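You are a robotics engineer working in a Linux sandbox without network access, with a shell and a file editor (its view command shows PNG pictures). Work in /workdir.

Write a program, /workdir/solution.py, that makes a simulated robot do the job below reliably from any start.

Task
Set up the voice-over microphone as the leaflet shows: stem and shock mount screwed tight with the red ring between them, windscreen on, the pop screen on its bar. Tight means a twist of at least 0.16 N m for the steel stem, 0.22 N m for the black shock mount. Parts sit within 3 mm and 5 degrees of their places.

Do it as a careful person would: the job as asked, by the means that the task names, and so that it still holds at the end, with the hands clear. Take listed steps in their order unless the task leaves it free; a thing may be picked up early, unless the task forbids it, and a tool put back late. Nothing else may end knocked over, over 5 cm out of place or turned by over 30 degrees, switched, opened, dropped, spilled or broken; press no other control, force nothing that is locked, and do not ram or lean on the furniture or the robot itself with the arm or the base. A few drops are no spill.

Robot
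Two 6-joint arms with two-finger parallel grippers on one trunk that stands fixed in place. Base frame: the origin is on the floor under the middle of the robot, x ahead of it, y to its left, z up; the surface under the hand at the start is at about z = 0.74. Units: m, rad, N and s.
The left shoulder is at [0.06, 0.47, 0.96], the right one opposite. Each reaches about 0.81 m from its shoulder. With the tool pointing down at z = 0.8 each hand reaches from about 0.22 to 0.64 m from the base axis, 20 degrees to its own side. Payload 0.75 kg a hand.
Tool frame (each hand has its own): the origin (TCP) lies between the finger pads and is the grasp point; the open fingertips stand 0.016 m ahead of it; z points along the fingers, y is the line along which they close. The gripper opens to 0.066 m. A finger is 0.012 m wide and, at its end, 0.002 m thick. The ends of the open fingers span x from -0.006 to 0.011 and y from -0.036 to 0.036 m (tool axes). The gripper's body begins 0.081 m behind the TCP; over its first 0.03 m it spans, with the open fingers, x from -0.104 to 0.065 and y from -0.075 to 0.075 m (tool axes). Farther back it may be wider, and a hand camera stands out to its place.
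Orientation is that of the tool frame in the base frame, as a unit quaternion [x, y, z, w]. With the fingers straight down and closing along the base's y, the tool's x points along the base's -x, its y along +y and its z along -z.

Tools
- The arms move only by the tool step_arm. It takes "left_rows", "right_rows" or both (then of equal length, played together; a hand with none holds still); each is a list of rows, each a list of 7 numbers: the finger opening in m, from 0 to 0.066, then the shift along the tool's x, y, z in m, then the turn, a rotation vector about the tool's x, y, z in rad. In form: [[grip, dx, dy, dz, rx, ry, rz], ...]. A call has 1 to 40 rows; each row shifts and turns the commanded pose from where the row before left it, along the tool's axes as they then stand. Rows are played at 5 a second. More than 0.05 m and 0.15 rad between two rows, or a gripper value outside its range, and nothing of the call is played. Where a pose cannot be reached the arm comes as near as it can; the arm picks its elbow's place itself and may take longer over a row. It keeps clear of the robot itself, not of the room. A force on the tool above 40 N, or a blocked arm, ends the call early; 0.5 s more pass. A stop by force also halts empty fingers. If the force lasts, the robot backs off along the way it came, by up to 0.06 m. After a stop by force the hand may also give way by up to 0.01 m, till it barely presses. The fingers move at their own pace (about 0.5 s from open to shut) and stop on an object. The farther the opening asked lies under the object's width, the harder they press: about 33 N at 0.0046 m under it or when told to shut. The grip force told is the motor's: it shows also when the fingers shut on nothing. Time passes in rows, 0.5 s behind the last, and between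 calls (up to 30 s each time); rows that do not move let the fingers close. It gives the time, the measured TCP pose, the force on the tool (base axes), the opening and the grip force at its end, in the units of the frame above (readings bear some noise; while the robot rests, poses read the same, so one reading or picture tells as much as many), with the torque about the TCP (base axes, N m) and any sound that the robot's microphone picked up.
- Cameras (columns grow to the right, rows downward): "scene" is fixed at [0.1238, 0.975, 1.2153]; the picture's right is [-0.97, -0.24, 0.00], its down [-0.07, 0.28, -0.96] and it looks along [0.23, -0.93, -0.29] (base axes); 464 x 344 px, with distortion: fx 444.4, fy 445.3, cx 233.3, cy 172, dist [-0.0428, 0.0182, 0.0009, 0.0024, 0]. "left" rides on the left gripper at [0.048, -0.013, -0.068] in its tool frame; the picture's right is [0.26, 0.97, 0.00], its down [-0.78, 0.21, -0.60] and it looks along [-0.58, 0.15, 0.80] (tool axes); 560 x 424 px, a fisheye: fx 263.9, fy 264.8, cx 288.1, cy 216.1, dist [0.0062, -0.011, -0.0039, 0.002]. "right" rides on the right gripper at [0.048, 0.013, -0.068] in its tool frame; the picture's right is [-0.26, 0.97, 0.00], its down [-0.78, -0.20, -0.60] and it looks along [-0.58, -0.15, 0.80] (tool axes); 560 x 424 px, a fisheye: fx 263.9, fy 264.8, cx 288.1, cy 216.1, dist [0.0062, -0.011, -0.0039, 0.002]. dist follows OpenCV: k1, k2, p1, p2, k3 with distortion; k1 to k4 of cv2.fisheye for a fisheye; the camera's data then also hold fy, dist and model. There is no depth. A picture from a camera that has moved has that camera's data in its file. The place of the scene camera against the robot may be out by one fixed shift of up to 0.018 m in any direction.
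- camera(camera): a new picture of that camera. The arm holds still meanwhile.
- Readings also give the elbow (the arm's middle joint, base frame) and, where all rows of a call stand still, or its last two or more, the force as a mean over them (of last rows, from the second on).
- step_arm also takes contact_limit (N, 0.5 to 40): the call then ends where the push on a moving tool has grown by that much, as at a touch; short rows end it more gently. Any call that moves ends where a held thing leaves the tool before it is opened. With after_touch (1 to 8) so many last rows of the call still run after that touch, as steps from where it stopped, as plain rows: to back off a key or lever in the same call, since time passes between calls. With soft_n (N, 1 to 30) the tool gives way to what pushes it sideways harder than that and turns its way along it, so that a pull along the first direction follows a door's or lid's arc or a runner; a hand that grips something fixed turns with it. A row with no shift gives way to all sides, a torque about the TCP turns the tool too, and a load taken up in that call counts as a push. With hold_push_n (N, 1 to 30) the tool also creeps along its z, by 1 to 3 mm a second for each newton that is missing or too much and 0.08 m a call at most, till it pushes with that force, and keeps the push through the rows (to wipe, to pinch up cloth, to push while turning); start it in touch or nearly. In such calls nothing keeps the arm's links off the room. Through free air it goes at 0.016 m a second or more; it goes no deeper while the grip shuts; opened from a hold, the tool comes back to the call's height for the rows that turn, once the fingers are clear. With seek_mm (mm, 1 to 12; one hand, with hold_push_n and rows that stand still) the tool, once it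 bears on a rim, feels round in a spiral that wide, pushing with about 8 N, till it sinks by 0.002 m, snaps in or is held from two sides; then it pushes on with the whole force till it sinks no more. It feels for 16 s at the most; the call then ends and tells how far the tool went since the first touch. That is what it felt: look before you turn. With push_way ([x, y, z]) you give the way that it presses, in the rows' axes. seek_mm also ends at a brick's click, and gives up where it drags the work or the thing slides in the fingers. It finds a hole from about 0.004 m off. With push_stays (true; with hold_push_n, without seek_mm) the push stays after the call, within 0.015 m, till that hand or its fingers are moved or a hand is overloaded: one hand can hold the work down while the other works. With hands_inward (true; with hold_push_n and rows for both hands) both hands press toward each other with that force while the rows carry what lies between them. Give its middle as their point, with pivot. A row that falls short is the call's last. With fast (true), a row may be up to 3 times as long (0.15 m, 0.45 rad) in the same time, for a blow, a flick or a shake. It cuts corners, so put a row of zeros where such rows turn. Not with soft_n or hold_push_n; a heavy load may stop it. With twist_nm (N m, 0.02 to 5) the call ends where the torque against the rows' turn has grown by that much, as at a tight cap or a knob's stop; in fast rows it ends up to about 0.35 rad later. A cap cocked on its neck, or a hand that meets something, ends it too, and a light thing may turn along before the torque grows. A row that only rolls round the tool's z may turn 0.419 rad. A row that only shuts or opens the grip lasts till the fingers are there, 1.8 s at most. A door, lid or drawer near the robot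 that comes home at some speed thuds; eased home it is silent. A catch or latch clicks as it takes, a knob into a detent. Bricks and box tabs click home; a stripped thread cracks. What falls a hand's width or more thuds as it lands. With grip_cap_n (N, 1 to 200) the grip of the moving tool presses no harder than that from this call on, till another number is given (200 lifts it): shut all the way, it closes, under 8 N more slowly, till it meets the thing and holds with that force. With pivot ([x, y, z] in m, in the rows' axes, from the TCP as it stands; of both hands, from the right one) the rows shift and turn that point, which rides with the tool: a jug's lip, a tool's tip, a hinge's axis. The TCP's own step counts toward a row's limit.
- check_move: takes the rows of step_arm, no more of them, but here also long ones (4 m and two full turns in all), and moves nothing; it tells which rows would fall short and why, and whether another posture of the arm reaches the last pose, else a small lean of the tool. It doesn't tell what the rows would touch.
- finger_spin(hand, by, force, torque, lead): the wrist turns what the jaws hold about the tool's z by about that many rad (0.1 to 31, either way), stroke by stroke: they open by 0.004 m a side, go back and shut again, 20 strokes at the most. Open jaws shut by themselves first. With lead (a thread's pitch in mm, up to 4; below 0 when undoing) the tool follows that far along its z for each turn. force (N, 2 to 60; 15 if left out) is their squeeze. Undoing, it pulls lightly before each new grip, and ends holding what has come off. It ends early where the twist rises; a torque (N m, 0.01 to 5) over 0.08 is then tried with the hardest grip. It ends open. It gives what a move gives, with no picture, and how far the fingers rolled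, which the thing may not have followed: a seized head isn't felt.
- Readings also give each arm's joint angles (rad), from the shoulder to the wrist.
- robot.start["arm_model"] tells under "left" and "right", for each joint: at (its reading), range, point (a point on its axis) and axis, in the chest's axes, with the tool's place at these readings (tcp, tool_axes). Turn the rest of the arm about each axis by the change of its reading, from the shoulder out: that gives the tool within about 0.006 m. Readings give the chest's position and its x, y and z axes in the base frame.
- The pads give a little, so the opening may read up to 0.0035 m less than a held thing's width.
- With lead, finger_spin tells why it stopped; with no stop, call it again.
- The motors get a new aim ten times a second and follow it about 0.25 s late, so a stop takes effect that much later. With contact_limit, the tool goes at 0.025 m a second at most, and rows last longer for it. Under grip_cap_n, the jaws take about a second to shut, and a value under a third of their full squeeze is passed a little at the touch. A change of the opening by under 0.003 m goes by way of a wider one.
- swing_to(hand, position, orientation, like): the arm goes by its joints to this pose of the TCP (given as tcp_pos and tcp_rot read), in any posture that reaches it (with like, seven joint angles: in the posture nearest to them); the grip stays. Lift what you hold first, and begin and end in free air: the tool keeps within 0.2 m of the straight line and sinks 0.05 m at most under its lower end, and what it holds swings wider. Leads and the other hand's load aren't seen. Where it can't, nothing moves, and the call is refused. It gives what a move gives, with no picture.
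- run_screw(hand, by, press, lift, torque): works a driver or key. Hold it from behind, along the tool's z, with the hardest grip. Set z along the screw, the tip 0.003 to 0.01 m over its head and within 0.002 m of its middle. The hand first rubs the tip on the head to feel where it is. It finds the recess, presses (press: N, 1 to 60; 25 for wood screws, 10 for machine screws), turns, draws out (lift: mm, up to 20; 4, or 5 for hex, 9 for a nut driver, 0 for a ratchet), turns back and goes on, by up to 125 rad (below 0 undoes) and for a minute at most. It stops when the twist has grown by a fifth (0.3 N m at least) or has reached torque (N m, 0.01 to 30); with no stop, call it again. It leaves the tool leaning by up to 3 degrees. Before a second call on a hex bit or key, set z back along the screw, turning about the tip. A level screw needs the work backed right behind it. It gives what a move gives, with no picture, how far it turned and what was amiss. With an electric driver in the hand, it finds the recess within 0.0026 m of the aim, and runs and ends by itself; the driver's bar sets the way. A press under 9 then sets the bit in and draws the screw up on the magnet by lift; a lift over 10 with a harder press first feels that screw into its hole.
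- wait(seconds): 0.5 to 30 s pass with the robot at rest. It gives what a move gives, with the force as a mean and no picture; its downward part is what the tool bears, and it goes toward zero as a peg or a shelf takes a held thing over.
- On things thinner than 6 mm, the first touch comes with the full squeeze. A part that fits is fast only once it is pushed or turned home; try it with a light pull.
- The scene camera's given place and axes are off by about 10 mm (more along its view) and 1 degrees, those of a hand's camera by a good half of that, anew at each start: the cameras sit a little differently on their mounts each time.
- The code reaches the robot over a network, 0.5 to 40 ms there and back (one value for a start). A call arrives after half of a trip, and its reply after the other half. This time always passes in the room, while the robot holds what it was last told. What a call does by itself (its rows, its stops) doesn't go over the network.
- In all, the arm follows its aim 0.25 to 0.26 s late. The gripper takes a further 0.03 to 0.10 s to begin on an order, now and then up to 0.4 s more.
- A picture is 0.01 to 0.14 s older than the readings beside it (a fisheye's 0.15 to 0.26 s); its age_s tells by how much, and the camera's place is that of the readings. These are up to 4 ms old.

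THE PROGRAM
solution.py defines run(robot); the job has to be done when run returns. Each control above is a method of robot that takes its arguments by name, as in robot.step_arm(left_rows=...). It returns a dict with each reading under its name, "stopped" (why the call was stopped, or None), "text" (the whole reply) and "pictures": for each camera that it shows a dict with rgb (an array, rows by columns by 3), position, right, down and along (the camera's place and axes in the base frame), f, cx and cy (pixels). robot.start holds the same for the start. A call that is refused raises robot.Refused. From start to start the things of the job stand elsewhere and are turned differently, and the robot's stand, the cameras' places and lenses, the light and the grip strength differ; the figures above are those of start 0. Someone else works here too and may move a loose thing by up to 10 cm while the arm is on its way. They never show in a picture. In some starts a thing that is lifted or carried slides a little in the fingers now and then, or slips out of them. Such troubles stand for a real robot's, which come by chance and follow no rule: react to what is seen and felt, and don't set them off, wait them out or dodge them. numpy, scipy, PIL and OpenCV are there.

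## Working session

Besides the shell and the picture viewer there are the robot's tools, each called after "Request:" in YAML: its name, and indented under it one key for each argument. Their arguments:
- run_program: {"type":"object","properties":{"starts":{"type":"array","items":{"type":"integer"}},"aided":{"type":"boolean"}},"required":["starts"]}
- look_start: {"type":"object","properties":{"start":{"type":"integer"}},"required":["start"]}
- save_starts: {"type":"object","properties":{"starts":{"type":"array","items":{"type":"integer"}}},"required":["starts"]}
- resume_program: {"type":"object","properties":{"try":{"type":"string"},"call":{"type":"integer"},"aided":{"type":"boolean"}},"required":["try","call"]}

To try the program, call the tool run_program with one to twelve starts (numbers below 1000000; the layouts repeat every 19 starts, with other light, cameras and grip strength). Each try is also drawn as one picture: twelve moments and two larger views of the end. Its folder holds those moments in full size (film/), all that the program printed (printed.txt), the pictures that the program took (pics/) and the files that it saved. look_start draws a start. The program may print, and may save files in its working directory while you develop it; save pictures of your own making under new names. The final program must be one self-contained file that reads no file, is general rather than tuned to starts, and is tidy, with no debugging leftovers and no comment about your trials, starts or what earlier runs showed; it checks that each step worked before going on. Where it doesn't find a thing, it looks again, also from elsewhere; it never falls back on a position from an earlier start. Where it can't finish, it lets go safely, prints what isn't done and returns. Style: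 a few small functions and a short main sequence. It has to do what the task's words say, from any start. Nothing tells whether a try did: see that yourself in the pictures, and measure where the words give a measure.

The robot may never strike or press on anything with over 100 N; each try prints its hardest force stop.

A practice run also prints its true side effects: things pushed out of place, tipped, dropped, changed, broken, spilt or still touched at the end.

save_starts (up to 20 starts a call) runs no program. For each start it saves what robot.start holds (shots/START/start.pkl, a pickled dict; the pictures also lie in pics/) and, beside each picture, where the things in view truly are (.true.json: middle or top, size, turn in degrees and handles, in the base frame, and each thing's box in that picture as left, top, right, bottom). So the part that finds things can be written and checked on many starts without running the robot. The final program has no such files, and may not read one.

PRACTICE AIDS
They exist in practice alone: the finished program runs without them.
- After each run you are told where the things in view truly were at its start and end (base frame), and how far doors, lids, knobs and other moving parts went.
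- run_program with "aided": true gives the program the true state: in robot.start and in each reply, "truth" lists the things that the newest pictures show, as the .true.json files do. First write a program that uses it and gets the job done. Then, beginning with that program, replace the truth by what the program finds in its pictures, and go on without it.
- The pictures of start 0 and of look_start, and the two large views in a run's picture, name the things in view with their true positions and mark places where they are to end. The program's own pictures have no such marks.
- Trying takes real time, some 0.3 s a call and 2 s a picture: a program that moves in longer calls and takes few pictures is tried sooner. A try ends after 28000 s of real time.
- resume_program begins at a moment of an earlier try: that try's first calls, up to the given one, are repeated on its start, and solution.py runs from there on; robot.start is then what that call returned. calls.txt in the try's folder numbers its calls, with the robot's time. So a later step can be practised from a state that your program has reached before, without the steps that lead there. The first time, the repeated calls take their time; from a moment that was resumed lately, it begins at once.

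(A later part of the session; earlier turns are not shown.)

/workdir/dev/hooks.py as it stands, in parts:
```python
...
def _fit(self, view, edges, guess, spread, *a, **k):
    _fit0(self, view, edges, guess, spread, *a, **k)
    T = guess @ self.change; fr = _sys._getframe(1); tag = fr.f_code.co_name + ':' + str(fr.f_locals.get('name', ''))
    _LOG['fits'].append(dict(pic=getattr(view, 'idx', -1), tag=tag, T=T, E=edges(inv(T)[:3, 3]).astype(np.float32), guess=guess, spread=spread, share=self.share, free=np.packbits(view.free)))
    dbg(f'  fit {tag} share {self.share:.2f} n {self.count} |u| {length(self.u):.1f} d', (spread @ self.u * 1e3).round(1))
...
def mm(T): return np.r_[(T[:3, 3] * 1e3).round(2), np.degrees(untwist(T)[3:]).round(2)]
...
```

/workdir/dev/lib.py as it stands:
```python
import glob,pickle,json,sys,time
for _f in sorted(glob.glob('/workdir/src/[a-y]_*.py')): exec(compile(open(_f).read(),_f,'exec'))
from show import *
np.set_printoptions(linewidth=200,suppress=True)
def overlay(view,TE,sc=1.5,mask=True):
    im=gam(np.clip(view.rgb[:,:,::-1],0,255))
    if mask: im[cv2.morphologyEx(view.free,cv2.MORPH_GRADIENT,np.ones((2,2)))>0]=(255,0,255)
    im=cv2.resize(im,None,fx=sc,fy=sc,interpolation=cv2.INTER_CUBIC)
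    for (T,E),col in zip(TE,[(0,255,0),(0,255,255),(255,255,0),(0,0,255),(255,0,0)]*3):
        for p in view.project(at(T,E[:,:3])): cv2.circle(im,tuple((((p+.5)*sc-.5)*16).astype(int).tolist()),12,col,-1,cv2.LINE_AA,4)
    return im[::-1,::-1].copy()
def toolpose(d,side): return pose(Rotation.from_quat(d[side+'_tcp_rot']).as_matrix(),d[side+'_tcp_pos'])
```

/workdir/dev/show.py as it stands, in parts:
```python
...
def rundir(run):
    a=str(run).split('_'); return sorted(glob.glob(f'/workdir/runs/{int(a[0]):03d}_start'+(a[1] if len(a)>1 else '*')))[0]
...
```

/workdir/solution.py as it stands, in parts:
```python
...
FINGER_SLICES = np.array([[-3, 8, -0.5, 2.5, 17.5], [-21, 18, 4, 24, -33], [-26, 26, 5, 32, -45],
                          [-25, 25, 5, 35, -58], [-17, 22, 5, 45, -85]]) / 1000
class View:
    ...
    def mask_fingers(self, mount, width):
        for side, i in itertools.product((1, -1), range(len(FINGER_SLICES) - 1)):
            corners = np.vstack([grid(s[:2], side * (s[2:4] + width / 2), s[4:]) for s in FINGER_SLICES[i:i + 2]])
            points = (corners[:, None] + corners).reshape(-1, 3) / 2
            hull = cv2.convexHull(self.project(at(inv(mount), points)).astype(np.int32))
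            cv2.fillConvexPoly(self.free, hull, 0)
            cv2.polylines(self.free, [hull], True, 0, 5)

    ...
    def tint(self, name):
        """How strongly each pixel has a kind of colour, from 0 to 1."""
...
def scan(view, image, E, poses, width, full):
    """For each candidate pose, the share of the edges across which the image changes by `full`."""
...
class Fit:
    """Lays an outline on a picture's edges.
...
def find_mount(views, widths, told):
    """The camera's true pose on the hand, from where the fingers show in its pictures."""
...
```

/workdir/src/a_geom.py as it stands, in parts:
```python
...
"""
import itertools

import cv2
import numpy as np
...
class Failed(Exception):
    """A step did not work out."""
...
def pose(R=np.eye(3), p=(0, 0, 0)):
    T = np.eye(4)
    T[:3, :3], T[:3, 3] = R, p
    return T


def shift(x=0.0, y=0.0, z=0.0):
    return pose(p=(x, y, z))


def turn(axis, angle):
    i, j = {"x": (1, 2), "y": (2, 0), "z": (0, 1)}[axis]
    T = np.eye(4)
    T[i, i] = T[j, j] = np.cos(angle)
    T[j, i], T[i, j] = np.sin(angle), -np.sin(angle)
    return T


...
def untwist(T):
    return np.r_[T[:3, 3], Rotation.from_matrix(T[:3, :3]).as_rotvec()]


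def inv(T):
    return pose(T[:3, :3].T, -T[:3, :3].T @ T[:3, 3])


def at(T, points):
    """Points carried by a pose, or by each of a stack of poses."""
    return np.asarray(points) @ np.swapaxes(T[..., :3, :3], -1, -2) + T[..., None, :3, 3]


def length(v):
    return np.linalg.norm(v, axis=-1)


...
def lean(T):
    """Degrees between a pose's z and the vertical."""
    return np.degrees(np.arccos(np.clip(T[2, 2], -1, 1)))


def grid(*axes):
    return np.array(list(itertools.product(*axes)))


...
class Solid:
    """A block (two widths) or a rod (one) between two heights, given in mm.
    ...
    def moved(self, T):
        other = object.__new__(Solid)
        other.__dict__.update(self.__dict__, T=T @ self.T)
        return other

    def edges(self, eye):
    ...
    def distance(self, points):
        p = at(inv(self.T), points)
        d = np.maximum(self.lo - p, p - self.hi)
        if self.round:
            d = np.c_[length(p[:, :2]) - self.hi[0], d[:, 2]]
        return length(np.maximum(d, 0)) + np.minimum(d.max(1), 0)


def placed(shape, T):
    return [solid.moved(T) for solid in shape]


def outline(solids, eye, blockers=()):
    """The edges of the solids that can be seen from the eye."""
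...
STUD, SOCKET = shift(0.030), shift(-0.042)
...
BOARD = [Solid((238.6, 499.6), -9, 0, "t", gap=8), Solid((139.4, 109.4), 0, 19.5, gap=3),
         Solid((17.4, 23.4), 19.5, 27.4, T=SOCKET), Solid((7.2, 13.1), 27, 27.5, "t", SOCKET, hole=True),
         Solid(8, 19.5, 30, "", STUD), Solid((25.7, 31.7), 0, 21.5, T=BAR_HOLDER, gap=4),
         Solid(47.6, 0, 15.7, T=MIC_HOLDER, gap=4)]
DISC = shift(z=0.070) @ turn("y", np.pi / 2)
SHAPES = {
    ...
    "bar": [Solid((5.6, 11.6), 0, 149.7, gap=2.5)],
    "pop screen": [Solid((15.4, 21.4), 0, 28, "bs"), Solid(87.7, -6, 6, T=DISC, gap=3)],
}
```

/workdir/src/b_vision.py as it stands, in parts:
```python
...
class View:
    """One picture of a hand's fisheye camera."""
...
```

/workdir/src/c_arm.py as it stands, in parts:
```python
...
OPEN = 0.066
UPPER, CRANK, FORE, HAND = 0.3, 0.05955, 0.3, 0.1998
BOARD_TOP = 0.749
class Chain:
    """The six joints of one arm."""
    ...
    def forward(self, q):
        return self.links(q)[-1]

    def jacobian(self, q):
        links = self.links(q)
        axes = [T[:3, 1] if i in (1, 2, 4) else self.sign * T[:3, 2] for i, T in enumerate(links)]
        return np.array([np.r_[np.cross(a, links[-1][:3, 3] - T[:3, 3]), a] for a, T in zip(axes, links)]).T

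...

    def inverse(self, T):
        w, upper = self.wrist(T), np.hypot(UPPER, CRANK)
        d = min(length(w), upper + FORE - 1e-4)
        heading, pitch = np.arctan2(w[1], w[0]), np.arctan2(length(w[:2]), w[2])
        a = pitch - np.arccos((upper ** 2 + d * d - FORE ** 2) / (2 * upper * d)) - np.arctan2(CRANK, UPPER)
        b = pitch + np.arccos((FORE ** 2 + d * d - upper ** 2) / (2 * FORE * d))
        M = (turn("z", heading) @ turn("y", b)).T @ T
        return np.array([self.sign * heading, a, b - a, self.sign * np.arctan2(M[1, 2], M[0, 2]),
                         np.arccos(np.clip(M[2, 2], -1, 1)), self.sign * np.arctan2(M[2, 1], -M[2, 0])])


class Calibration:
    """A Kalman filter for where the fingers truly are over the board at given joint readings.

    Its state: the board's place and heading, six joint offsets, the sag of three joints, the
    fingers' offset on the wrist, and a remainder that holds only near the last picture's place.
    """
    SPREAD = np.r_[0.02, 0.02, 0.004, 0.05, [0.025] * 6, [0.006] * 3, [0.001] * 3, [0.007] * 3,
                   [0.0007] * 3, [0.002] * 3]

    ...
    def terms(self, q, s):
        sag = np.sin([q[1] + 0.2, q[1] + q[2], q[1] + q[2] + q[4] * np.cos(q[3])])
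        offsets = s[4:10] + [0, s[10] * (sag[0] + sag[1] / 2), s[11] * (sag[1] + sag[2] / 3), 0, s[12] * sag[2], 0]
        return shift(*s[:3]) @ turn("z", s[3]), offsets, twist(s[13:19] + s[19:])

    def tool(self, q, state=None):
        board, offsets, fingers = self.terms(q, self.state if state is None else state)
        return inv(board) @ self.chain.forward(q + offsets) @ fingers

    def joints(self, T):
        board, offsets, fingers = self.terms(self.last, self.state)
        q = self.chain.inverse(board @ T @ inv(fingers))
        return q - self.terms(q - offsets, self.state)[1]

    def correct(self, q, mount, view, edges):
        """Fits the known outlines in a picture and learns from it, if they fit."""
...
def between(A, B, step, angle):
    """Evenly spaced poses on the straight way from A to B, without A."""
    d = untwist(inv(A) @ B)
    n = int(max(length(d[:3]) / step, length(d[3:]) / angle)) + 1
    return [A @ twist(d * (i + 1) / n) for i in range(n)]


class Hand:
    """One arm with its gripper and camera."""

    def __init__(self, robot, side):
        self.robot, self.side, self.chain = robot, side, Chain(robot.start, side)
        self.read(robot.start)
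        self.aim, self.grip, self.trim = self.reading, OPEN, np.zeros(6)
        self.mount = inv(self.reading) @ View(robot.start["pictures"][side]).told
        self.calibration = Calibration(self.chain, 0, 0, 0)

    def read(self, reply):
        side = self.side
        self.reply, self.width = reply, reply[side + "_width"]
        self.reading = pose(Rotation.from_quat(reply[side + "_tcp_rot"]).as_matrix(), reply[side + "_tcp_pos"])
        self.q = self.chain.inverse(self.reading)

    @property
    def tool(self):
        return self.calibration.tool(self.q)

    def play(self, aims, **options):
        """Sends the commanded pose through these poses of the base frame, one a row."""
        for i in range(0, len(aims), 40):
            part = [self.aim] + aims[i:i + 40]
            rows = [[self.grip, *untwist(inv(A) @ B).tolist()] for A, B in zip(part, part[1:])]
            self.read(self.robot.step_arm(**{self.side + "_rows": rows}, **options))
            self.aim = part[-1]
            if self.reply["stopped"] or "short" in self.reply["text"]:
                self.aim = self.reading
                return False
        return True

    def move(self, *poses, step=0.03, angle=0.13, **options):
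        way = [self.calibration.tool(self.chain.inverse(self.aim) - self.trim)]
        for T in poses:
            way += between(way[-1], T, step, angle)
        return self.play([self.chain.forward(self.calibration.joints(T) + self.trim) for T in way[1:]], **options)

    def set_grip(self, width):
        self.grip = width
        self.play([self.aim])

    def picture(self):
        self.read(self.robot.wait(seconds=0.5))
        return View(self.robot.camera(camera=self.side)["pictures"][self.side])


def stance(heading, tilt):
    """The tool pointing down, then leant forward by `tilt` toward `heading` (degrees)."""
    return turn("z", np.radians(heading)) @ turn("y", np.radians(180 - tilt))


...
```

```bash
cd /workdir
python3 - <<'E'
s=open('src/c_arm.py').read()
a=s.index('class Hand:'); b=s.index('def stance(')
s=s[:a]+'''class Hand:
    """One arm with its gripper and camera. It may carry a `load`, whose pose in the tool is `hold`."""

    def __init__(self, robot, side):
        self.robot, self.side, self.chain = robot, side, Chain(robot.start, side)
        self.outward = np.sign(self.chain.shoulder[1])
        self.read(robot.start)
        self.aim, self.grip, self.trim, self.way = self.reading, OPEN, np.zeros(6), np.zeros(6)
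        self.mount = inv(self.reading) @ View(robot.start["pictures"][side]).told
        self.calibration = Calibration(self.chain, 0, 0, 0)
        self.load = self.hold = None

    def read(self, reply):
        side = self.side
        self.reply, self.width = reply, reply[side + "_width"]
        self.reading = pose(Rotation.from_quat(reply[side + "_tcp_rot"]).as_matrix(), reply[side + "_tcp_pos"])
        self.q = self.chain.inverse(self.reading)

    @property
    def tool(self):
        return self.calibration.tool(self.q)

    def swing(self, aim):
        turned = Rotation.from_matrix(aim[:3, :3]).as_quat()
        self.read(self.robot.swing_to(hand=self.side, position=aim[:3, 3].tolist(), orientation=turned.tolist()))
        self.aim = aim

    def play(self, aims, **options):
        """Sends the commanded pose through these poses of the base frame; False if it was stopped."""
        aims = [T for A, B in zip([self.aim] + aims, aims) for T in between(A, B, 0.048, 0.145)]
        for i in range(0, len(aims), 40):
            part = [self.aim] + aims[i:i + 40]
            rows = [[self.grip, *untwist(inv(A) @ B).tolist()] for A, B in zip(part, part[1:])]
            self.read(self.robot.step_arm(**{self.side + "_rows": rows}, **options))
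            self.aim = self.reading if "now the" in self.reply["text"] else part[-1]
            if self.reply["stopped"]:
                return False
        return True

    def lead(self, q):
        """How far the joints' commands must lie beyond q, against their sag and their friction."""
        shoulder, elbow, wrist = loads(q)
        sag = np.array([0, 4 + 13 * shoulder, 2 + 8 * elbow + 5 * wrist, 0, 2 * wrist, 0])
        friction = np.array([2.7, 2 + 11.3 * shoulder, 8.3, 3.5, 4, 3.3])
        return self.trim + (self.way * friction - sag) / 1000

    def move(self, *poses, step=0.025, angle=0.11, learn=0.0, **options):
        """Moves straight through the poses, and learns a share of what the joints then lack."""
        path = [T for A, B in zip((self.tool,) + poses, poses) for T in between(A, B, step, angle)]
        aims, q = [], self.q
        for T in path:
            last, q = q, self.calibration.joints(T)
            self.way = np.clip(self.way + (q - last) / 0.0005, -1, 1)
            aims.append(self.chain.forward(q + self.lead(q)))
        arrived = self.play(aims, **options)
        if arrived:
            self.trim = np.clip(self.trim + learn * (q - self.q), -0.04, 0.04)
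        return arrived

    def set_grip(self, width, **options):
        self.grip = min(width, OPEN)
        self.play([self.aim], **options)

    def picture(self):
        self.read(self.robot.wait(seconds=0.5))
        return View(self.robot.camera(camera=self.side)["pictures"][self.side])


'''+s[b:]
s=s.replace('''        sag = np.sin([q[1] + 0.2, q[1] + q[2], q[1] + q[2] + q[4] * np.cos(q[3])])
        offsets = s[4:10] + [0, s[10] * (sag[0] + sag[1] / 2), s[11] * (sag[1] + sag[2] / 3), 0, s[12] * sag[2], 0]
''','''        offsets = s[4:10] + np.insert(s[10:13] * loads(q), [0, 2, 3], 0)
''')
s=s.replace('''class Calibration:''','''def loads(q):
    """How strongly the arm's weight bears on shoulder, elbow and wrist."""
    upper, fore, hand = np.sin([q[1] + 0.2, q[1] + q[2], q[1] + q[2] + q[4] * np.cos(q[3])])
    return np.array([upper + fore / 2, fore + hand / 3, hand])


class Calibration:''')
a=s.index('    def jacobian'); b=s.index('    def inverse')
s=s[:a]+s[b:]
s=s.replace("w, upper = self.wrist(T), np.hypot(UPPER, CRANK)","w, upper = T[:3, 3] - HAND * T[:3, 2] - self.shoulder, np.hypot(UPPER, CRANK)")
s=s.replace('''    def tool(self, q, state=None):''','''    @property
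    def base(self):
        """The robot's base frame as seen from the board."""
        return inv(self.terms(self.last, self.state)[0])

    def tool(self, q, state=None):''')
open('src/c_arm.py','w').write(s)
E
grep -h "<<" runs/*/dbg.txt | cut -c1-330 | sed 's/^\[[^]]*\]//' | sort | uniq -c | sort -rn | head -20; grep -h -i "short" runs/00[2-5]*/printed.txt | head -5 | cut -c1-400
```

```text
      1    << step_arm the left tool went since the first touch: [-0.0005, 0.0022, -0.0074] | stopped in row 8 (left hand): it sank and bears again, or is held from two sides; the commanded pose is now the measured one
0 60 right hand would fall short: row 26, 27, 28, 29, 30, 31 (row 26: the arm would meet the robot's body; short by 0.01 m and 0.0 rad; no clear posture reaches the last pose from here) ['stopped', 'right hand would fall short', 'truth', 'pictures']
30 90 right hand would fall short: row 26, 27, 28, 29, 30, 31 (row 26: the arm would meet the robot's body; short by 0.004 m and 0.0 rad; no clear posture reaches the last pose from here) ['stopped', 'right hand would fall short', 'truth', 'pictures']
30 45 right hand would fall short: row 12, 13, 14, 15, 16, 17, 18, 19, 20, 21, 22, 23, 24, 25, 26, 27, 28, 29, 30, 31 (row 12: the arm can't take that pose from this posture; short by 0.008 m and 0.0 rad; no clear posture reaches the last pose from here) ['stopped', 'right hand would fall short', 'truth', 'pictures']
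30 0 right hand would fall short: row 19, 20, 21, 22, 23, 24, 25, 26, 27, 28, 29, 30, 31 (row 19: the arm would meet the robot's body; short by 0.004 m and 0.0 rad; no clear posture reaches the last pose from here) ['stopped', 'right hand would fall short', 'truth', 'pictures']
50 45 right hand would fall short: row 1, 2, 3, 4, 5, 6, 7, 8, 9, 10, 11, 14, 15, 16, 17, 18, 19, 20, 21, 22, 23, 24, 25, 26, 27, 28, 29, 30, 31 (row 1: the arm can't take that pose from this posture; short by 0.106 m and 0.279 rad; no clear posture reaches the last pose from here) ['stopped', 'right hand would fall short', 'truth', 'pictures']
```

```bash
cd /workdir && grep -h -i "commanded" runs/00[2-6]*/printed.txt runs/*/calls.txt | head -5 | cut -c1-500; head -5 runs/007*/calls.txt | cut -c1-200; python3 - <<'E'
import pickle,glob
for f in glob.glob('runs/00[2-5]*/*.pkl'):
    s=open(f,'rb').read(); i=s.find(b'commanded'); print(f, s[i-300:i+100] if i>0 else None)
E
```

```text
left go [0.365 0.065 0.775] err mm [ 4.7 18.4  3.8] deg [1.7 0.8 0.1] F [ 0.4 -0.5 -0.4] w 0.0001 stopped in row 3 (left hand): the force on the tool passed its limit at 40 N (the readings are from after the stop); the commanded pose is now the measured one t 48.2 []
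stopped in row 3 (left hand): the force on the tool passed its limit at 40 N (the readings are from after the stop); the commanded pose is now the measured one
1 2.2 s step_arm
2 3.7 s step_arm
3 4.8 s wait
4 4.8 s camera
5 5.7 s step_arm
runs/005_start1/log.pkl None
runs/003_start1/log.pkl None
runs/002_start3/log.pkl None
```

```bash
cd /workdir && grep -h -i "short" runs/00[2-6]*/printed.txt | grep -v would | head -3 | cut -c1-500; sed -n 1,45p src/c_arm.py; ls src
```

```text
# ---------------------------------------------------------------- arms

OPEN = 0.066
UPPER, CRANK, FORE, HAND = 0.3, 0.05955, 0.3, 0.1998
BOARD_TOP = 0.749


class Chain:
    """The six joints of one arm."""

    def __init__(self, start, side):
        self.sign = start["arm_model"][side]["axis"][0][2]
        self.shoulder = np.add(start["chest position"], start["arm_model"][side]["point"][1])

    def links(self, q):
        steps = [shift(*self.shoulder) @ turn("z", self.sign * q[0]), turn("y", q[1]),
                 shift(CRANK, 0, UPPER) @ turn("y", q[2]), shift(z=FORE) @ turn("z", self.sign * q[3]),
                 turn("y", q[4]), shift(z=HAND) @ turn("z", self.sign * q[5])]
        return list(itertools.accumulate(steps, np.matmul))

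    def forward(self, q):
        return self.links(q)[-1]

    def inverse(self, T):
        w, upper = T[:3, 3] - HAND * T[:3, 2] - self.shoulder, np.hypot(UPPER, CRANK)
        d = min(length(w), upper + FORE - 1e-4)
        heading, pitch = np.arctan2(w[1], w[0]), np.arctan2(length(w[:2]), w[2])
        a = pitch - np.arccos((upper ** 2 + d * d - FORE ** 2) / (2 * upper * d)) - np.arctan2(CRANK, UPPER)
        b = pitch + np.arccos((FORE ** 2 + d * d - upper ** 2) / (2 * FORE * d))
        M = (turn("z", heading) @ turn("y", b)).T @ T
        return np.array([self.sign * heading, a, b - a, self.sign * np.arctan2(M[1, 2], M[0, 2]),
                         np.arccos(np.clip(M[2, 2], -1, 1)), self.sign * np.arctan2(M[2, 1], -M[2, 0])])


def loads(q):
    """How strongly the arm's weight bears on shoulder, elbow and wrist."""
    upper, fore, hand = np.sin([q[1] + 0.2, q[1] + q[2], q[1] + q[2] + q[4] * np.cos(q[3])])
    return np.array([upper + fore / 2, fore + hand / 3, hand])


class Calibration:
    """A Kalman filter for where the fingers truly are over the board at given joint readings.

    Its state: the board's place and heading, six joint offsets, the sag of three joints, the
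    fingers' offset on the wrist, and a remainder that holds only near the last picture's place.
a_geom.py
b_vision.py
c_arm.py
```

```bash
cd /workdir && sed -i 's/"now the" in self.reply\["text"\]/"commanded pose" in self.reply["text"]/' src/c_arm.py && python3 - <<'E'
s=open('src/a_geom.py').read()
a=s.index('DISC = shift')
s=s[:a]+'''LEAFLET = Solid((100, 1000), -20, 280, T=shift(0.135) @ turn("y", 0.26) @ shift(0.05))
ROBOT_STAND = Solid((380, 1400), 0, 830)


@dataclass(eq=False)
class Part:
    """A part of the kit. Its frame lies in the middle of its underside."""
    name: str
    shape: list
    colour: str
    width: float            # between the fingers
    height: float           # at which the fingers take it
    seat: np.ndarray        # where it is to end
    depth: float            # how far it slides down to its seat
    thread: float = 0.0     # how much of that depth is screwed
    round: bool = True
    place: np.ndarray = None
    seated: bool = False

    @property
    def solids(self):
        return [] if self.place is None else placed(self.shape, self.place)


def kit():
    """The parts in the leaflet's order."""
    disc = shift(z=0.070) @ turn("y", np.pi / 2)
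    return [
        Part("stem", [Solid(24.8, 0, 60), Solid(7.6, 60, 80.5, "ts")],
             "wood", 0.025, 0.036, STUD @ shift(z=0.020), 0.010, thread=0.0045),
        Part("ring", [Solid(37.8, 0, 12), Solid(8.9, 11, 12.1, "t", hole=True)],
             "red", 0.038, 0.012, STUD @ shift(z=0.080), 0.021),
        Part("shock mount", [Solid(24.8, 0, 18, "bs"), Solid(40, 18, 42), Solid(59.8, 30, 42, gap=2.5),
                             Solid(32.7, 41, 42.1, "t", hole=True)],
             "dark", 0.060, 0.040, STUD @ shift(z=0.092), 0.009, thread=0.0045),
        Part("microphone", [Solid(32, 0, 88, gap=2.5), Solid(31, 88, 123, "s", gap=2.5), Solid(25, 123, 130, "")],
             "any", 0.032, 0.062, STUD @ shift(z=0.114), 0.020),
        Part("windscreen", [Solid(49.6, 0, 44, "bs"), Solid(44, 44, 53, ""), Solid(30, 53, 58, "")],
             "blue", 0.050, 0.028, STUD @ shift(z=0.196), 0.048),
        Part("bar", [Solid((5.6, 11.6), 0, 149.7, gap=2.5)],
             "any", 0.012, 0.085, SOCKET @ shift(z=0.008), 0.020, round=False),
        Part("pop screen", [Solid((15.4, 21.4), 0, 28, "bs"), Solid(87.7, -6, 6, T=disc, gap=3)],
             "dark", 0.016, 0.020, SOCKET @ shift(z=0.138), 0.020, round=False)]


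'''
s=s.replace("import itertools\n","import itertools\nfrom dataclasses import dataclass\n")
open('src/a_geom.py','w').write(s)
E
cat > src/d_bench.py <<'E'
# ---------------------------------------------------------------- what is where

def stance(heading, tilt):
    """The tool pointing down, then leant forward by `tilt` toward `heading` (degrees)."""
    return turn("z", np.radians(heading)) @ turn("y", np.radians(180 - tilt))


def find_board(hand, view):
    """The board's rough place and heading in the base frame."""
    guesses = grid(np.arange(0.26, 0.64, 0.008), np.arange(-0.26, 0.2, 0.008), np.radians(np.arange(-18, 19, 3)))
    camera = inv(hand.reading @ hand.mount)
    poses = np.array([camera @ shift(x, y, BOARD_TOP) @ turn("z", a) for x, y, a in guesses])
    E = outline(BOARD[:2], np.array([0, 0, 1.0]))[::4]
    return guesses[scan(view, view.tint("wood"), E, poses, 9, 0.7).argmax()]


class Bench:
    """The two hands and what they know about the parts."""

    def __init__(self, robot):
        self.hands = [Hand(robot, "left"), Hand(robot, "right")]
        self.parts = kit()

    def solids(self, *without):
        return BOARD[1:] + [s for part in self.parts if part not in without for s in part.solids]

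    def look(self, hand):
        """Takes a picture, places the hand by the firm things in it, and the load in the hand."""
        view, load = hand.picture(), hand.load
        view.mask_fingers(hand.mount, hand.width)
        if load:
            load.place = hand.tool @ hand.hold
        firm = BOARD + [s for part in self.parts if part.seated for s in part.solids]
        loose = [s for part in self.parts if not part.seated for s in part.solids]
        view.placed = hand.calibration.correct(hand.q, hand.mount, view, lambda eye: outline(firm, eye, loose))
        view.camera = hand.tool @ hand.mount
        if load:
            load.place = hand.tool @ hand.hold
            pinch = hand.tool @ PINCH
            fit = self.fit(view, load, load.place, [0.002, 0.0004, 0.002, 0.012, 0.06, 0.012], pinch)
            if fit.share > 0.5:
                load.place, hand.hold = fit.place, inv(hand.tool) @ fit.place
        return view

    def fit(self, view, part, place, spread, frame=None):
        """Fits a part near a place, from which it may be off by `spread` in the axes of `frame`."""
        frame = place if frame is None else frame
        shape, others = placed(part.shape, inv(frame) @ place), placed(self.solids(part), inv(frame))
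        fit = Fit(view, lambda eye: outline(shape, eye, others), inv(view.camera) @ frame,
                  np.diag(spread)[:, np.array(spread) > 0])
        fit.place = frame @ fit.change @ inv(frame) @ place
        return fit


E
python3 - <<'E'
s=open('src/c_arm.py').read()
s=s[:s.index('def stance(')]
s=s.replace("OPEN = 0.066\n","OPEN = 0.066\nPAD, PINCH = shift(0.003, 0, 0.010), shift(0.005, 0, 0.015)\n")
open('src/c_arm.py','w').write(s)
E
cat > src/e_plan.py <<'E'
# ---------------------------------------------------------------- ways

# The gripper behind its fingers, as balls (x, y, z, radius) in the tool's frame.
BODY = np.array([[55, 13, -78, 20], [55, -13, -78, 20], [-85, 0, -117, 32], [-45, 0, -125, 25],
                 *([0, y, -97, 23] for y in range(-54, 55, 18)), *([0, 0, z, 40] for z in range(-210, -129, 27))]) / 1000
HEADINGS, TILTS = range(-135, 136, 15), range(0, 61, 10)


def fingers(width):
    """Both fingers as balls."""
    balls = []
    for z in np.r_[0.015, 0.010, 0.004, np.arange(-0.004, -0.08, -0.011)]:
        x0, x1, y0, y1 = (np.interp(-z, -FINGER_SLICES[:, 4], c) for c in FINGER_SLICES.T[:4])
        r, y = (y1 - y0) / 2, (y0 + y1 + width) / 2
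        balls.append(grid(np.linspace(x0 + r, x1 - r, 3), [y, -y], [z], [r]))
    return np.vstack(balls)


def clearance(poses, balls, solids):
    points, radii = at(np.array(poses), balls[:, :3]).reshape(-1, 3), np.tile(balls[:, 3], len(poses))
    return min((solid.distance(points) - radii).min() for solid in solids)


def squeeze(room, wanted):
    """A cost that is nil with the wanted room and grows steeply toward none."""
    return np.sum(np.maximum(wanted / np.maximum(room, wanted / 1000) - 1, 0))


def strain(hand, T):
    """How near a pose brings the arm to being stretched, to a straight wrist or to a joint's end."""
    q = hand.calibration.joints(T)
    return squeeze(np.r_[q[2] - 0.5, 3 - q[2], 2.95 - abs(q[[3, 5]]), q[4] - 0.12, 2.15 - q[4]], 0.4)


def crowding(bench, hand, poses, width, part):
    """How near the hand comes to things in these poses, where it is to handle a part."""
    others = bench.solids(part) + [LEAFLET, ROBOT_STAND.moved(hand.calibration.base)]
    return (squeeze(clearance(poses, BODY, others + part.solids + BOARD[:1]), 0.02)
            + squeeze(clearance(poses, fingers(width), others), 0.008))


def grasp(part, heading, tilt, height=None):
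    """The tool's pose in a part's frame."""
    return shift(z=height or part.height) @ stance(heading, tilt) @ inv(PAD)


def opening(part):
    return min(part.width + 0.02, OPEN)


def behind(T):
    """The pose from which the open hand goes in to a grasp, and to which it withdraws."""
    return shift(z=0.015) @ T @ shift(z=-0.025)


def grasp_cost(bench, hand, part, place, heading, tilt):
    T = place @ grasp(part, heading, tilt)
    cost = max(strain(hand, T), strain(hand, shift(z=0.07) @ T)) + tilt / 60
    if cost < 100:
        known, part.place = part.place, place
        cost += crowding(bench, hand, [T] + [shift(z=0.025 * i) @ behind(T) for i in range(7)], opening(part), part)
        part.place = known
    return cost


def plan_grasp(bench, part):
    """The hand for a part, its tilt, and its headings on the part where it lies and on its seat."""
    options = []
    for hand, tilt in itertools.product(bench.hands, TILTS):
        headings = HEADINGS if part.round else (-90, 90) if part.name == "pop screen" else (-90, 0, 90)
        take, put = ({h: grasp_cost(bench, hand, part, place, h, tilt) for h in headings}
                     for place in (part.place, part.seat))
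        options += [(take[a] + put[b] + abs(a - b) / 200, hand, tilt, a, b)
                    for a in headings for b in headings if part.round or a == b]
    cost, *plan = min(options, key=lambda option: option[0])
    dbg('plan', part.name, round(cost, 2), plan[0].side, plan[1:])
    if cost > 100:
        raise Failed(f"no hand can get at the {part.name}")
    return plan


def travel(bench, hand, goal):
    """Goes up, across at the least height that is clear, and down to the goal."""
    start, balls = hand.tool, np.vstack([BODY, fingers(hand.width)])
    if hand.load:
        corners = np.vstack([s.edges(np.ones(3))[::4, :3] for s in placed(hand.load.shape, hand.hold)])
        balls = np.vstack([balls, np.c_[corners, np.zeros(len(corners))]])
    solids, ways = bench.solids(hand.load) + [BOARD[0], LEAFLET], []
    for level in min(start[2, 3], goal[2, 3]) + np.arange(0, 0.36, 0.02):
        A, B = (shift(z=max(level - T[2, 3], 0)) @ T for T in (start, goal))
        a, b = hand.calibration.joints(A), hand.calibration.joints(B)
        n = int(max(length((B - A)[:3, 3]) / 0.024, abs(b - a).max() / 0.1)) + 2
        way = [pose(hand.calibration.tool(q)[:3, :3], p)
               for q, p in zip(np.linspace(a, b, n), np.linspace(A[:3, 3], B[:3, 3], n))]
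        cost = squeeze(clearance(way, balls, solids), 0.025) + max(strain(hand, T) for T in way) / 20
        ways.append((cost + 3 * level, way))
        if cost == 0:
            break
    cost, way = min(ways, key=lambda option: option[0])
    dbg('travel', hand.side, round(cost, 2), mm(way[0])[:3], mm(way[-1])[:3], mm(goal)[:3])
    if cost > 10 or not hand.move(*way, goal, learn=0.4):
        raise Failed(f"the {hand.side} hand's way is blocked")


E
cat > src/f_skills.py <<'E'
# ---------------------------------------------------------------- skills

def resting(hand):
    """Where a hand waits, in the base frame."""
    return shift(0.36, 0.45 * hand.outward, 1.08) @ stance(-15 * hand.outward, 0)


def park(bench, hand):
    if length((hand.reading - resting(hand))[:3, 3]) > 0.06:
        travel(bench, hand, hand.calibration.base @ resting(hand))


def bring(bench, hand, goal):
    """Sends the other hand aside and this one to the goal."""
    park(bench, next(other for other in bench.hands if other is not hand))
    travel(bench, hand, goal)


def wake(bench, hand):
    """Finds a hand's camera on its fingers, and the board under the hand."""
    hand.move(shift(0.38, 0.14 * hand.outward - 0.04, 0.28) @ stance(-25 * hand.outward, -5), learn=0.3)
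    views, widths = [], []
    for width in (0.045, OPEN):
        hand.set_grip(width)
        views.append(hand.picture())
        widths.append(hand.width)
    hand.mount = find_mount(views, widths, hand.mount)
    views[1].mask_fingers(hand.mount, hand.width)
    hand.calibration = Calibration(hand.chain, *find_board(hand, views[1]))
    if not bench.look(hand).placed:
        raise Failed("the parts board is not found")


def home_in(hand, via, goal, tolerance, tip=np.eye(4), tries=6):
    """Repeats the same short way to the goal until the tip comes to rest within the tolerance."""
    for _ in range(tries):
        hand.move(via, goal, step=0.007, learn=0.8)
        miss = ((hand.tool - goal) @ tip)[:3, 3]
        dbg('home', (miss * 1e3).round(1), (hand.trim * 1e3).round())
        if length(miss * [1, 1, 0.6]) < tolerance:
            return True
    return False


def pick(bench, hand, part, heading, tilt):
    hold = grasp(part, heading, tilt)
    hand.grip = opening(part)
    bring(bench, hand, shift(z=0.03) @ behind(part.place @ hold))
    part.place = bench.fit(bench.look(hand), part, part.place, [0.002, 0.002, 0, 0, 0, 0]).place
    home_in(hand, behind(part.place @ hold), part.place @ hold, 0.0015)
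    part.place = bench.fit(bench.look(hand), part, part.place, [0.001, 0.001, 0, 0, 0, 0]).place
    st(hand, 'at', part)
    hand.set_grip(0)
    hand.load, hand.hold = part, inv(hand.tool) @ part.place
    bench.look(hand); st(hand, 'shut', part)
    hand.move(shift(z=0.04) @ hand.tool, step=0.006, learn=0.7)
    bench.look(hand); st(hand, 'lifted', part)


def over(hand, heading, rise):
    """The tool's pose that holds its load upright, so far above its seat."""
    T = inv(hand.hold)
    spin = np.radians(heading) - np.arctan2(-T[0, 1], T[1, 1]) if hand.load.round else 0
    return hand.load.seat @ shift(z=rise) @ turn("z", spin) @ T


def rise(hand):
    return (hand.tool @ hand.hold)[2, 3] - hand.load.seat[2, 3]


def insert(bench, hand, heading):
    part = hand.load
    travel(bench, hand, over(hand, heading, part.depth + 0.025))
    bench.look(hand); st(hand, 'over', part)
    for tol in (0.003, 0.0008):
        home_in(hand, over(hand, heading, part.depth + 0.025), over(hand, heading, part.depth + 0.005), tol, hand.hold)
        bench.look(hand); st(hand, 'near', part)
    hand.move(over(hand, heading, part.depth - 0.008), step=0.004)
    bench.look(hand); st(hand, 'down', part)
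    down = lambda: (-hand.aim[2, :3]).tolist()
    if rise(hand) > part.depth - 0.003:
        hand.play([hand.aim] * 8, hold_push_n=6, push_way=down(), seek_mm=3)
        bench.look(hand); st(hand, 'seek', part)
    if not part.thread:
        hand.move(over(hand, heading, -0.004), step=0.004); st(hand, 'slid', part)
    hand.play([hand.aim] * 8, hold_push_n=6, push_way=down())
    bench.look(hand); st(hand, 'pushed', part)


def release(bench, hand):
    part, hand.load = hand.load, None
    hand.move(hand.tool)
    hand.set_grip(opening(part))
    hand.move(behind(hand.tool), step=0.008)
    part.place = bench.fit(bench.look(hand), part, part.place, [0.002, 0.002, 0.003, 0.03, 0.03, 0]).place
    st(hand, 'released', part)


def plan_strokes(bench, part, height):
    """The hand, its tilt, and the headings between which it turns a part clockwise."""
    options = []
    for hand, tilt in itertools.product(bench.hands, TILTS):
        poses = {h: part.seat @ grasp(part, h, tilt, height) for h in HEADINGS}
        costs = [strain(hand, T) + crowding(bench, hand, [T, behind(T)], opening(part), part) for T in poses.values()]
        options += [(max(costs[i:j + 1]) + tilt / 60 + 8 / (j - i), hand, [poses[h] for h in HEADINGS[i:j + 1]][::-1])
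                    for j in range(len(costs)) for i in range(max(j - 10, 0), j)]
    cost, hand, arc = min(options, key=lambda option: option[0])
    dbg('strokes', round(cost, 2), hand.side, len(arc), 180 - lean(arc[0]), mm(arc[0]))
    return hand, arc


E
cat > dev/common.py <<'E'
def truth(H, name):
    t = [t for t in H.reply.get('truth', []) if t['name'].endswith(name)]
    return [(np.round((np.array(t['centre']) - ORG)[:2] * 1e3).tolist(), t['yaw'], t['tilt'], np.round((np.array(t['foot_top_z']) - .749) * 1e3).tolist()) for t in t]
ORG = np.zeros(3)
def st(H, tag, part):
    r = H.reply; P = H.tool @ H.hold if H.load is part else part.place
    dbg(part.name, tag, mm(P), 'F', r[H.side + '_force'], r[H.side + '_wrist_torque'], 'w', H.width, r[H.side + '_grasp_force'], truth(H, part.name), ('hold', mm(H.hold).round(1).tolist()) if H.load else '')
def begin(robot):
    B = Bench(robot)
    for H in B.hands: H.swing(resting(H))
    for H in B.hands[::-1]:
        for o in B.hands:
            if o is not H: park(B, o)
        wake(B, H); seen = {t['name']: t for t in robot.start['truth'] + H.reply['truth']}
        for x, y, z, az, tilt in ((-0.07, 0.1, 0.24, -10, -5), (-0.02, 0.28, 0.2, -65, 0)):
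            H.move(shift(x, y * H.outward, z) @ stance(az * H.outward, tilt), learn=.3); B.look(H); seen.update({t['name']: t for t in H.reply['truth']})
        ORG[:] = seen['microphone foot']['centre']
        for p in B.parts:
            for n, t in seen.items():
                if n.endswith(p.name): p.place = shift(*(np.array(t['centre']) - ORG)[:2])
    return B
def screw(B, part, height, nm):
    H, arc = plan_strokes(B, part, height); H.grip = min(OPEN, part.width + .012)
    bring(B, H, behind(arc[0])); B.look(H)
    for k in range(30):
        lift = shift(z=max(0, part.place[2, 3] - part.seat[2, 3])); way = [lift @ T for T in arc]
        H.move(*(way[::-1] if k else way[:1]), step=.007, angle=.14, learn=.6); dbg('miss', ((H.tool - way[0])[:3, 3] * 1e3).round(1))
        part.place = B.fit(B.look(H), part, lift @ part.seat, [.0003, .0003, .001, 0, 0, 0]).place; st(H, 'open', part)
        H.set_grip(0)
        ok = H.move(*way[1:], angle=.1, twist_nm=nm); st(H, 'turned', part)
        H.set_grip(part.width + .012)
        if not ok: break
    H.move(behind(H.tool), step=0.008)
    part.place = B.fit(B.look(H), part, lift @ part.seat, [.0003, .0003, .001, 0, 0, 0]).place; st(H, 'tight', part)
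E
cat > dev/t5.py <<'E'
def run(robot):
    B = begin(robot)
    for part in B.parts[:3]:
        H, tilt, a, b = plan_grasp(B, part)
        pick(B, H, part, a, tilt); insert(B, H, b); release(B, H)
        if part.thread: screw(B, part, .055 if part.name == 'stem' else .04, .3)
        part.place, part.seated = part.seat, True
E
cat > mk.sh <<'E'
#!/bin/bash
# mk.sh [main file] : dev build with hooks
cd /workdir; cat src/[a-y]_*.py dev/common.py ${1:-src/z_main.py} dev/hooks.py > solution.py; python3 -m py_compile solution.py
E
sed -i "s/str(fr.f_locals.get('name', ''))/getattr(fr.f_locals.get('part'), 'name', '')/" dev/hooks.py
./mk.sh dev/t5.py
cat > dev/plantest.py <<'E'
from lib import *
import lib
def dbg(*a): print('  ',*a)
lib.dbg=dbg; lib.mm=lambda T: (T[:3,3]*1e3).round()
class R: pass
for s in map(int,sys.argv[1:]):
    r=R(); r.start=pickle.load(open(f'../shots/{s}/start.pkl','rb')); B=Bench(r)
    seen={t['name']:t for f in glob.glob(f'../shots/{s}/pics/*.true.json') for t in (lambda j: j if isinstance(j,list) else j['things'])(json.load(open(f)))}
    c=lambda t: np.array(t.get('centre') or t.get('middle'))
    o=c(seen['microphone foot']); print(s,o)
    home={'stem':(-.07,.11),'ring':(-.07,.19),'shock mount':(.045,.15),'microphone':(.06,-.115),'windscreen':(.05,-.195),'bar':(-.07,-.11),'pop screen':(-.06,-.185)}
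    for H in B.hands: H.calibration=Calibration(H.chain,o[0],o[1],0)
    for p in B.parts:
        p.place=shift(*home[p.name])
        for n,t in seen.items():
            if n.endswith(p.name): p.place=shift(*(c(t)-o)[:2])
    t0=time.time()
    for p in B.parts:
        try: plan_grasp(B,p)
        except Failed as e: print(e)
        p.place=p.seat
        if p.thread: plan_strokes(B,p,.055 if p.name=='stem' else .04)
    print(time.time()-t0)
E
cd dev && python3 plantest.py 1 4 10 11
```

```text
1 [0.365 0.02  0.764]
   plan stem 0.1 left [0, 90, 90]
   strokes 0.8 left 11 0.0 [33.  1. 85.]
   plan ring 0.33 left [10, -105, -105]
   plan shock mount 0.33 left [10, -75, -75]
   strokes 1.05 left 11 10.000000000000028 [ 31.   0. 142.]
   plan microphone 1.0 right [30, 75, 75]
   plan windscreen 1.08 right [30, 90, 75]
   plan bar 1.39 right [40, 0, 0]
   plan pop screen 3.37 right [50, 90, 90]
6.282461643218994
4 [0.515 0.02  0.764]
   plan stem 1.17 left [30, -75, -45]
   strokes 2.43 left 7 40.0 [26.  0. 85.]
   plan ring 1.33 left [40, -75, -75]
   plan shock mount 1.41 left [40, -75, -60]
   strokes 2.56 left 6 40.0 [ 26.   0. 142.]
   plan microphone 2.38 right [50, 60, 60]
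   plan windscreen 1.99 right [50, 75, 45]
   plan bar 1.57 right [40, 0, 0]
   plan pop screen 2.0 right [60, 90, 90]
3.8235816955566406
10 [ 0.515 -0.08   0.764]
   plan stem 0.71 right [20, 45, 45]
   strokes 2.07 right 6 20.0 [30. -1. 85.]
   plan ring 1.57 right [40, 45, 15]
   plan shock mount 2.46 left [60, 0, -30]
   strokes 1.93 right 8 30.0 [ 30.  -2. 142.]
   plan microphone 1.0 right [30, 45, 45]
   plan windscreen 1.41 right [40, 75, 60]
   plan bar 1.33 right [40, 0, 0]
   plan pop screen 2.02 right [60, 90, 90]
4.15489935874939
11 [ 0.365 -0.13   0.764]
   plan stem 0.0 right [0, -75, -75]
   strokes 0.8 right 11 0.0 [32.  3. 85.]
   plan ring 0.24 right [0, -75, -75]
   plan shock mount 0.67 right [20, 15, 15]
   strokes 0.8 right 11 0.0 [ 32.   3. 142.]
   plan microphone 0.5 right [0, -90, -90]
   plan windscreen 0.0 right [0, -90, -90]
   plan bar 1.39 right [40, 0, 0]
   plan pop screen 5.7 right [40, 90, 90]
6.597797393798828
```

```bash
cd /workdir && sed -i 's/q\[4\] - 0.12, 2.15 - q\[4\]\], 0.4)$/q[4] - 0.12, 2.15 - q[4]], 0.4) + abs(q[5]) \/ 4/' src/e_plan.py && ./mk.sh dev/t5.py
```

```text
(no output)
```

Request:
run_program:
  starts: [1]
  aided: true

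```text
start 1: the program ran to its end; ended at 507 s after 278 calls; force stops 0; side effects: none; picture: runs/010_start1/film.png
truly, at the start (base frame, m): red damper ring middle [0.282, 0.179, 0.755], turned 94.0 degrees; silver microphone middle [0.425, -0.095, 0.814], turned -90.0 degrees; blue windscreen middle [0.415, -0.175, 0.778], turned -90.0 degrees; flat steel bar middle [0.295, -0.09, 0.824], turned -90.0 degrees; round pop screen middle [0.305, -0.165, 0.806], turned -90.0 degrees; steel stem middle [0.295, 0.13, 0.789], turned -90.0 degrees; black shock mount middle [0.41, 0.17, 0.77], turned -90.0 degrees; microphone leaflet middle [0.605, -0.043, 0.873], turned -89.0 degrees; microphone foot middle [0.365, 0.02, 0.764], turned -90.0 degrees; microphone parts board middle [0.365, 0.02, 0.755], turned -90.0 degrees
truly, at the end (base frame, m): red damper ring middle [0.397, 0.019, 0.835], turned 94.0 degrees; silver microphone middle [0.425, -0.095, 0.814], turned -90.0 degrees; blue windscreen middle [0.415, -0.175, 0.778], turned -90.0 degrees; flat steel bar middle [0.295, -0.09, 0.824], turned -90.0 degrees; round pop screen middle [0.305, -0.165, 0.806], turned -90.0 degrees; steel stem middle [0.396, 0.02, 0.81], turned 91.0 degrees; black shock mount middle [0.396, 0.02, 0.862], turned 75.0 degrees; microphone foot middle [0.366, 0.02, 0.764], turned -90.0 degrees; microphone parts board middle [0.365, 0.02, 0.755], turned -90.0 degrees; microphone leaflet middle [0.605, -0.043, 0.873], turned -89.0 degrees
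```

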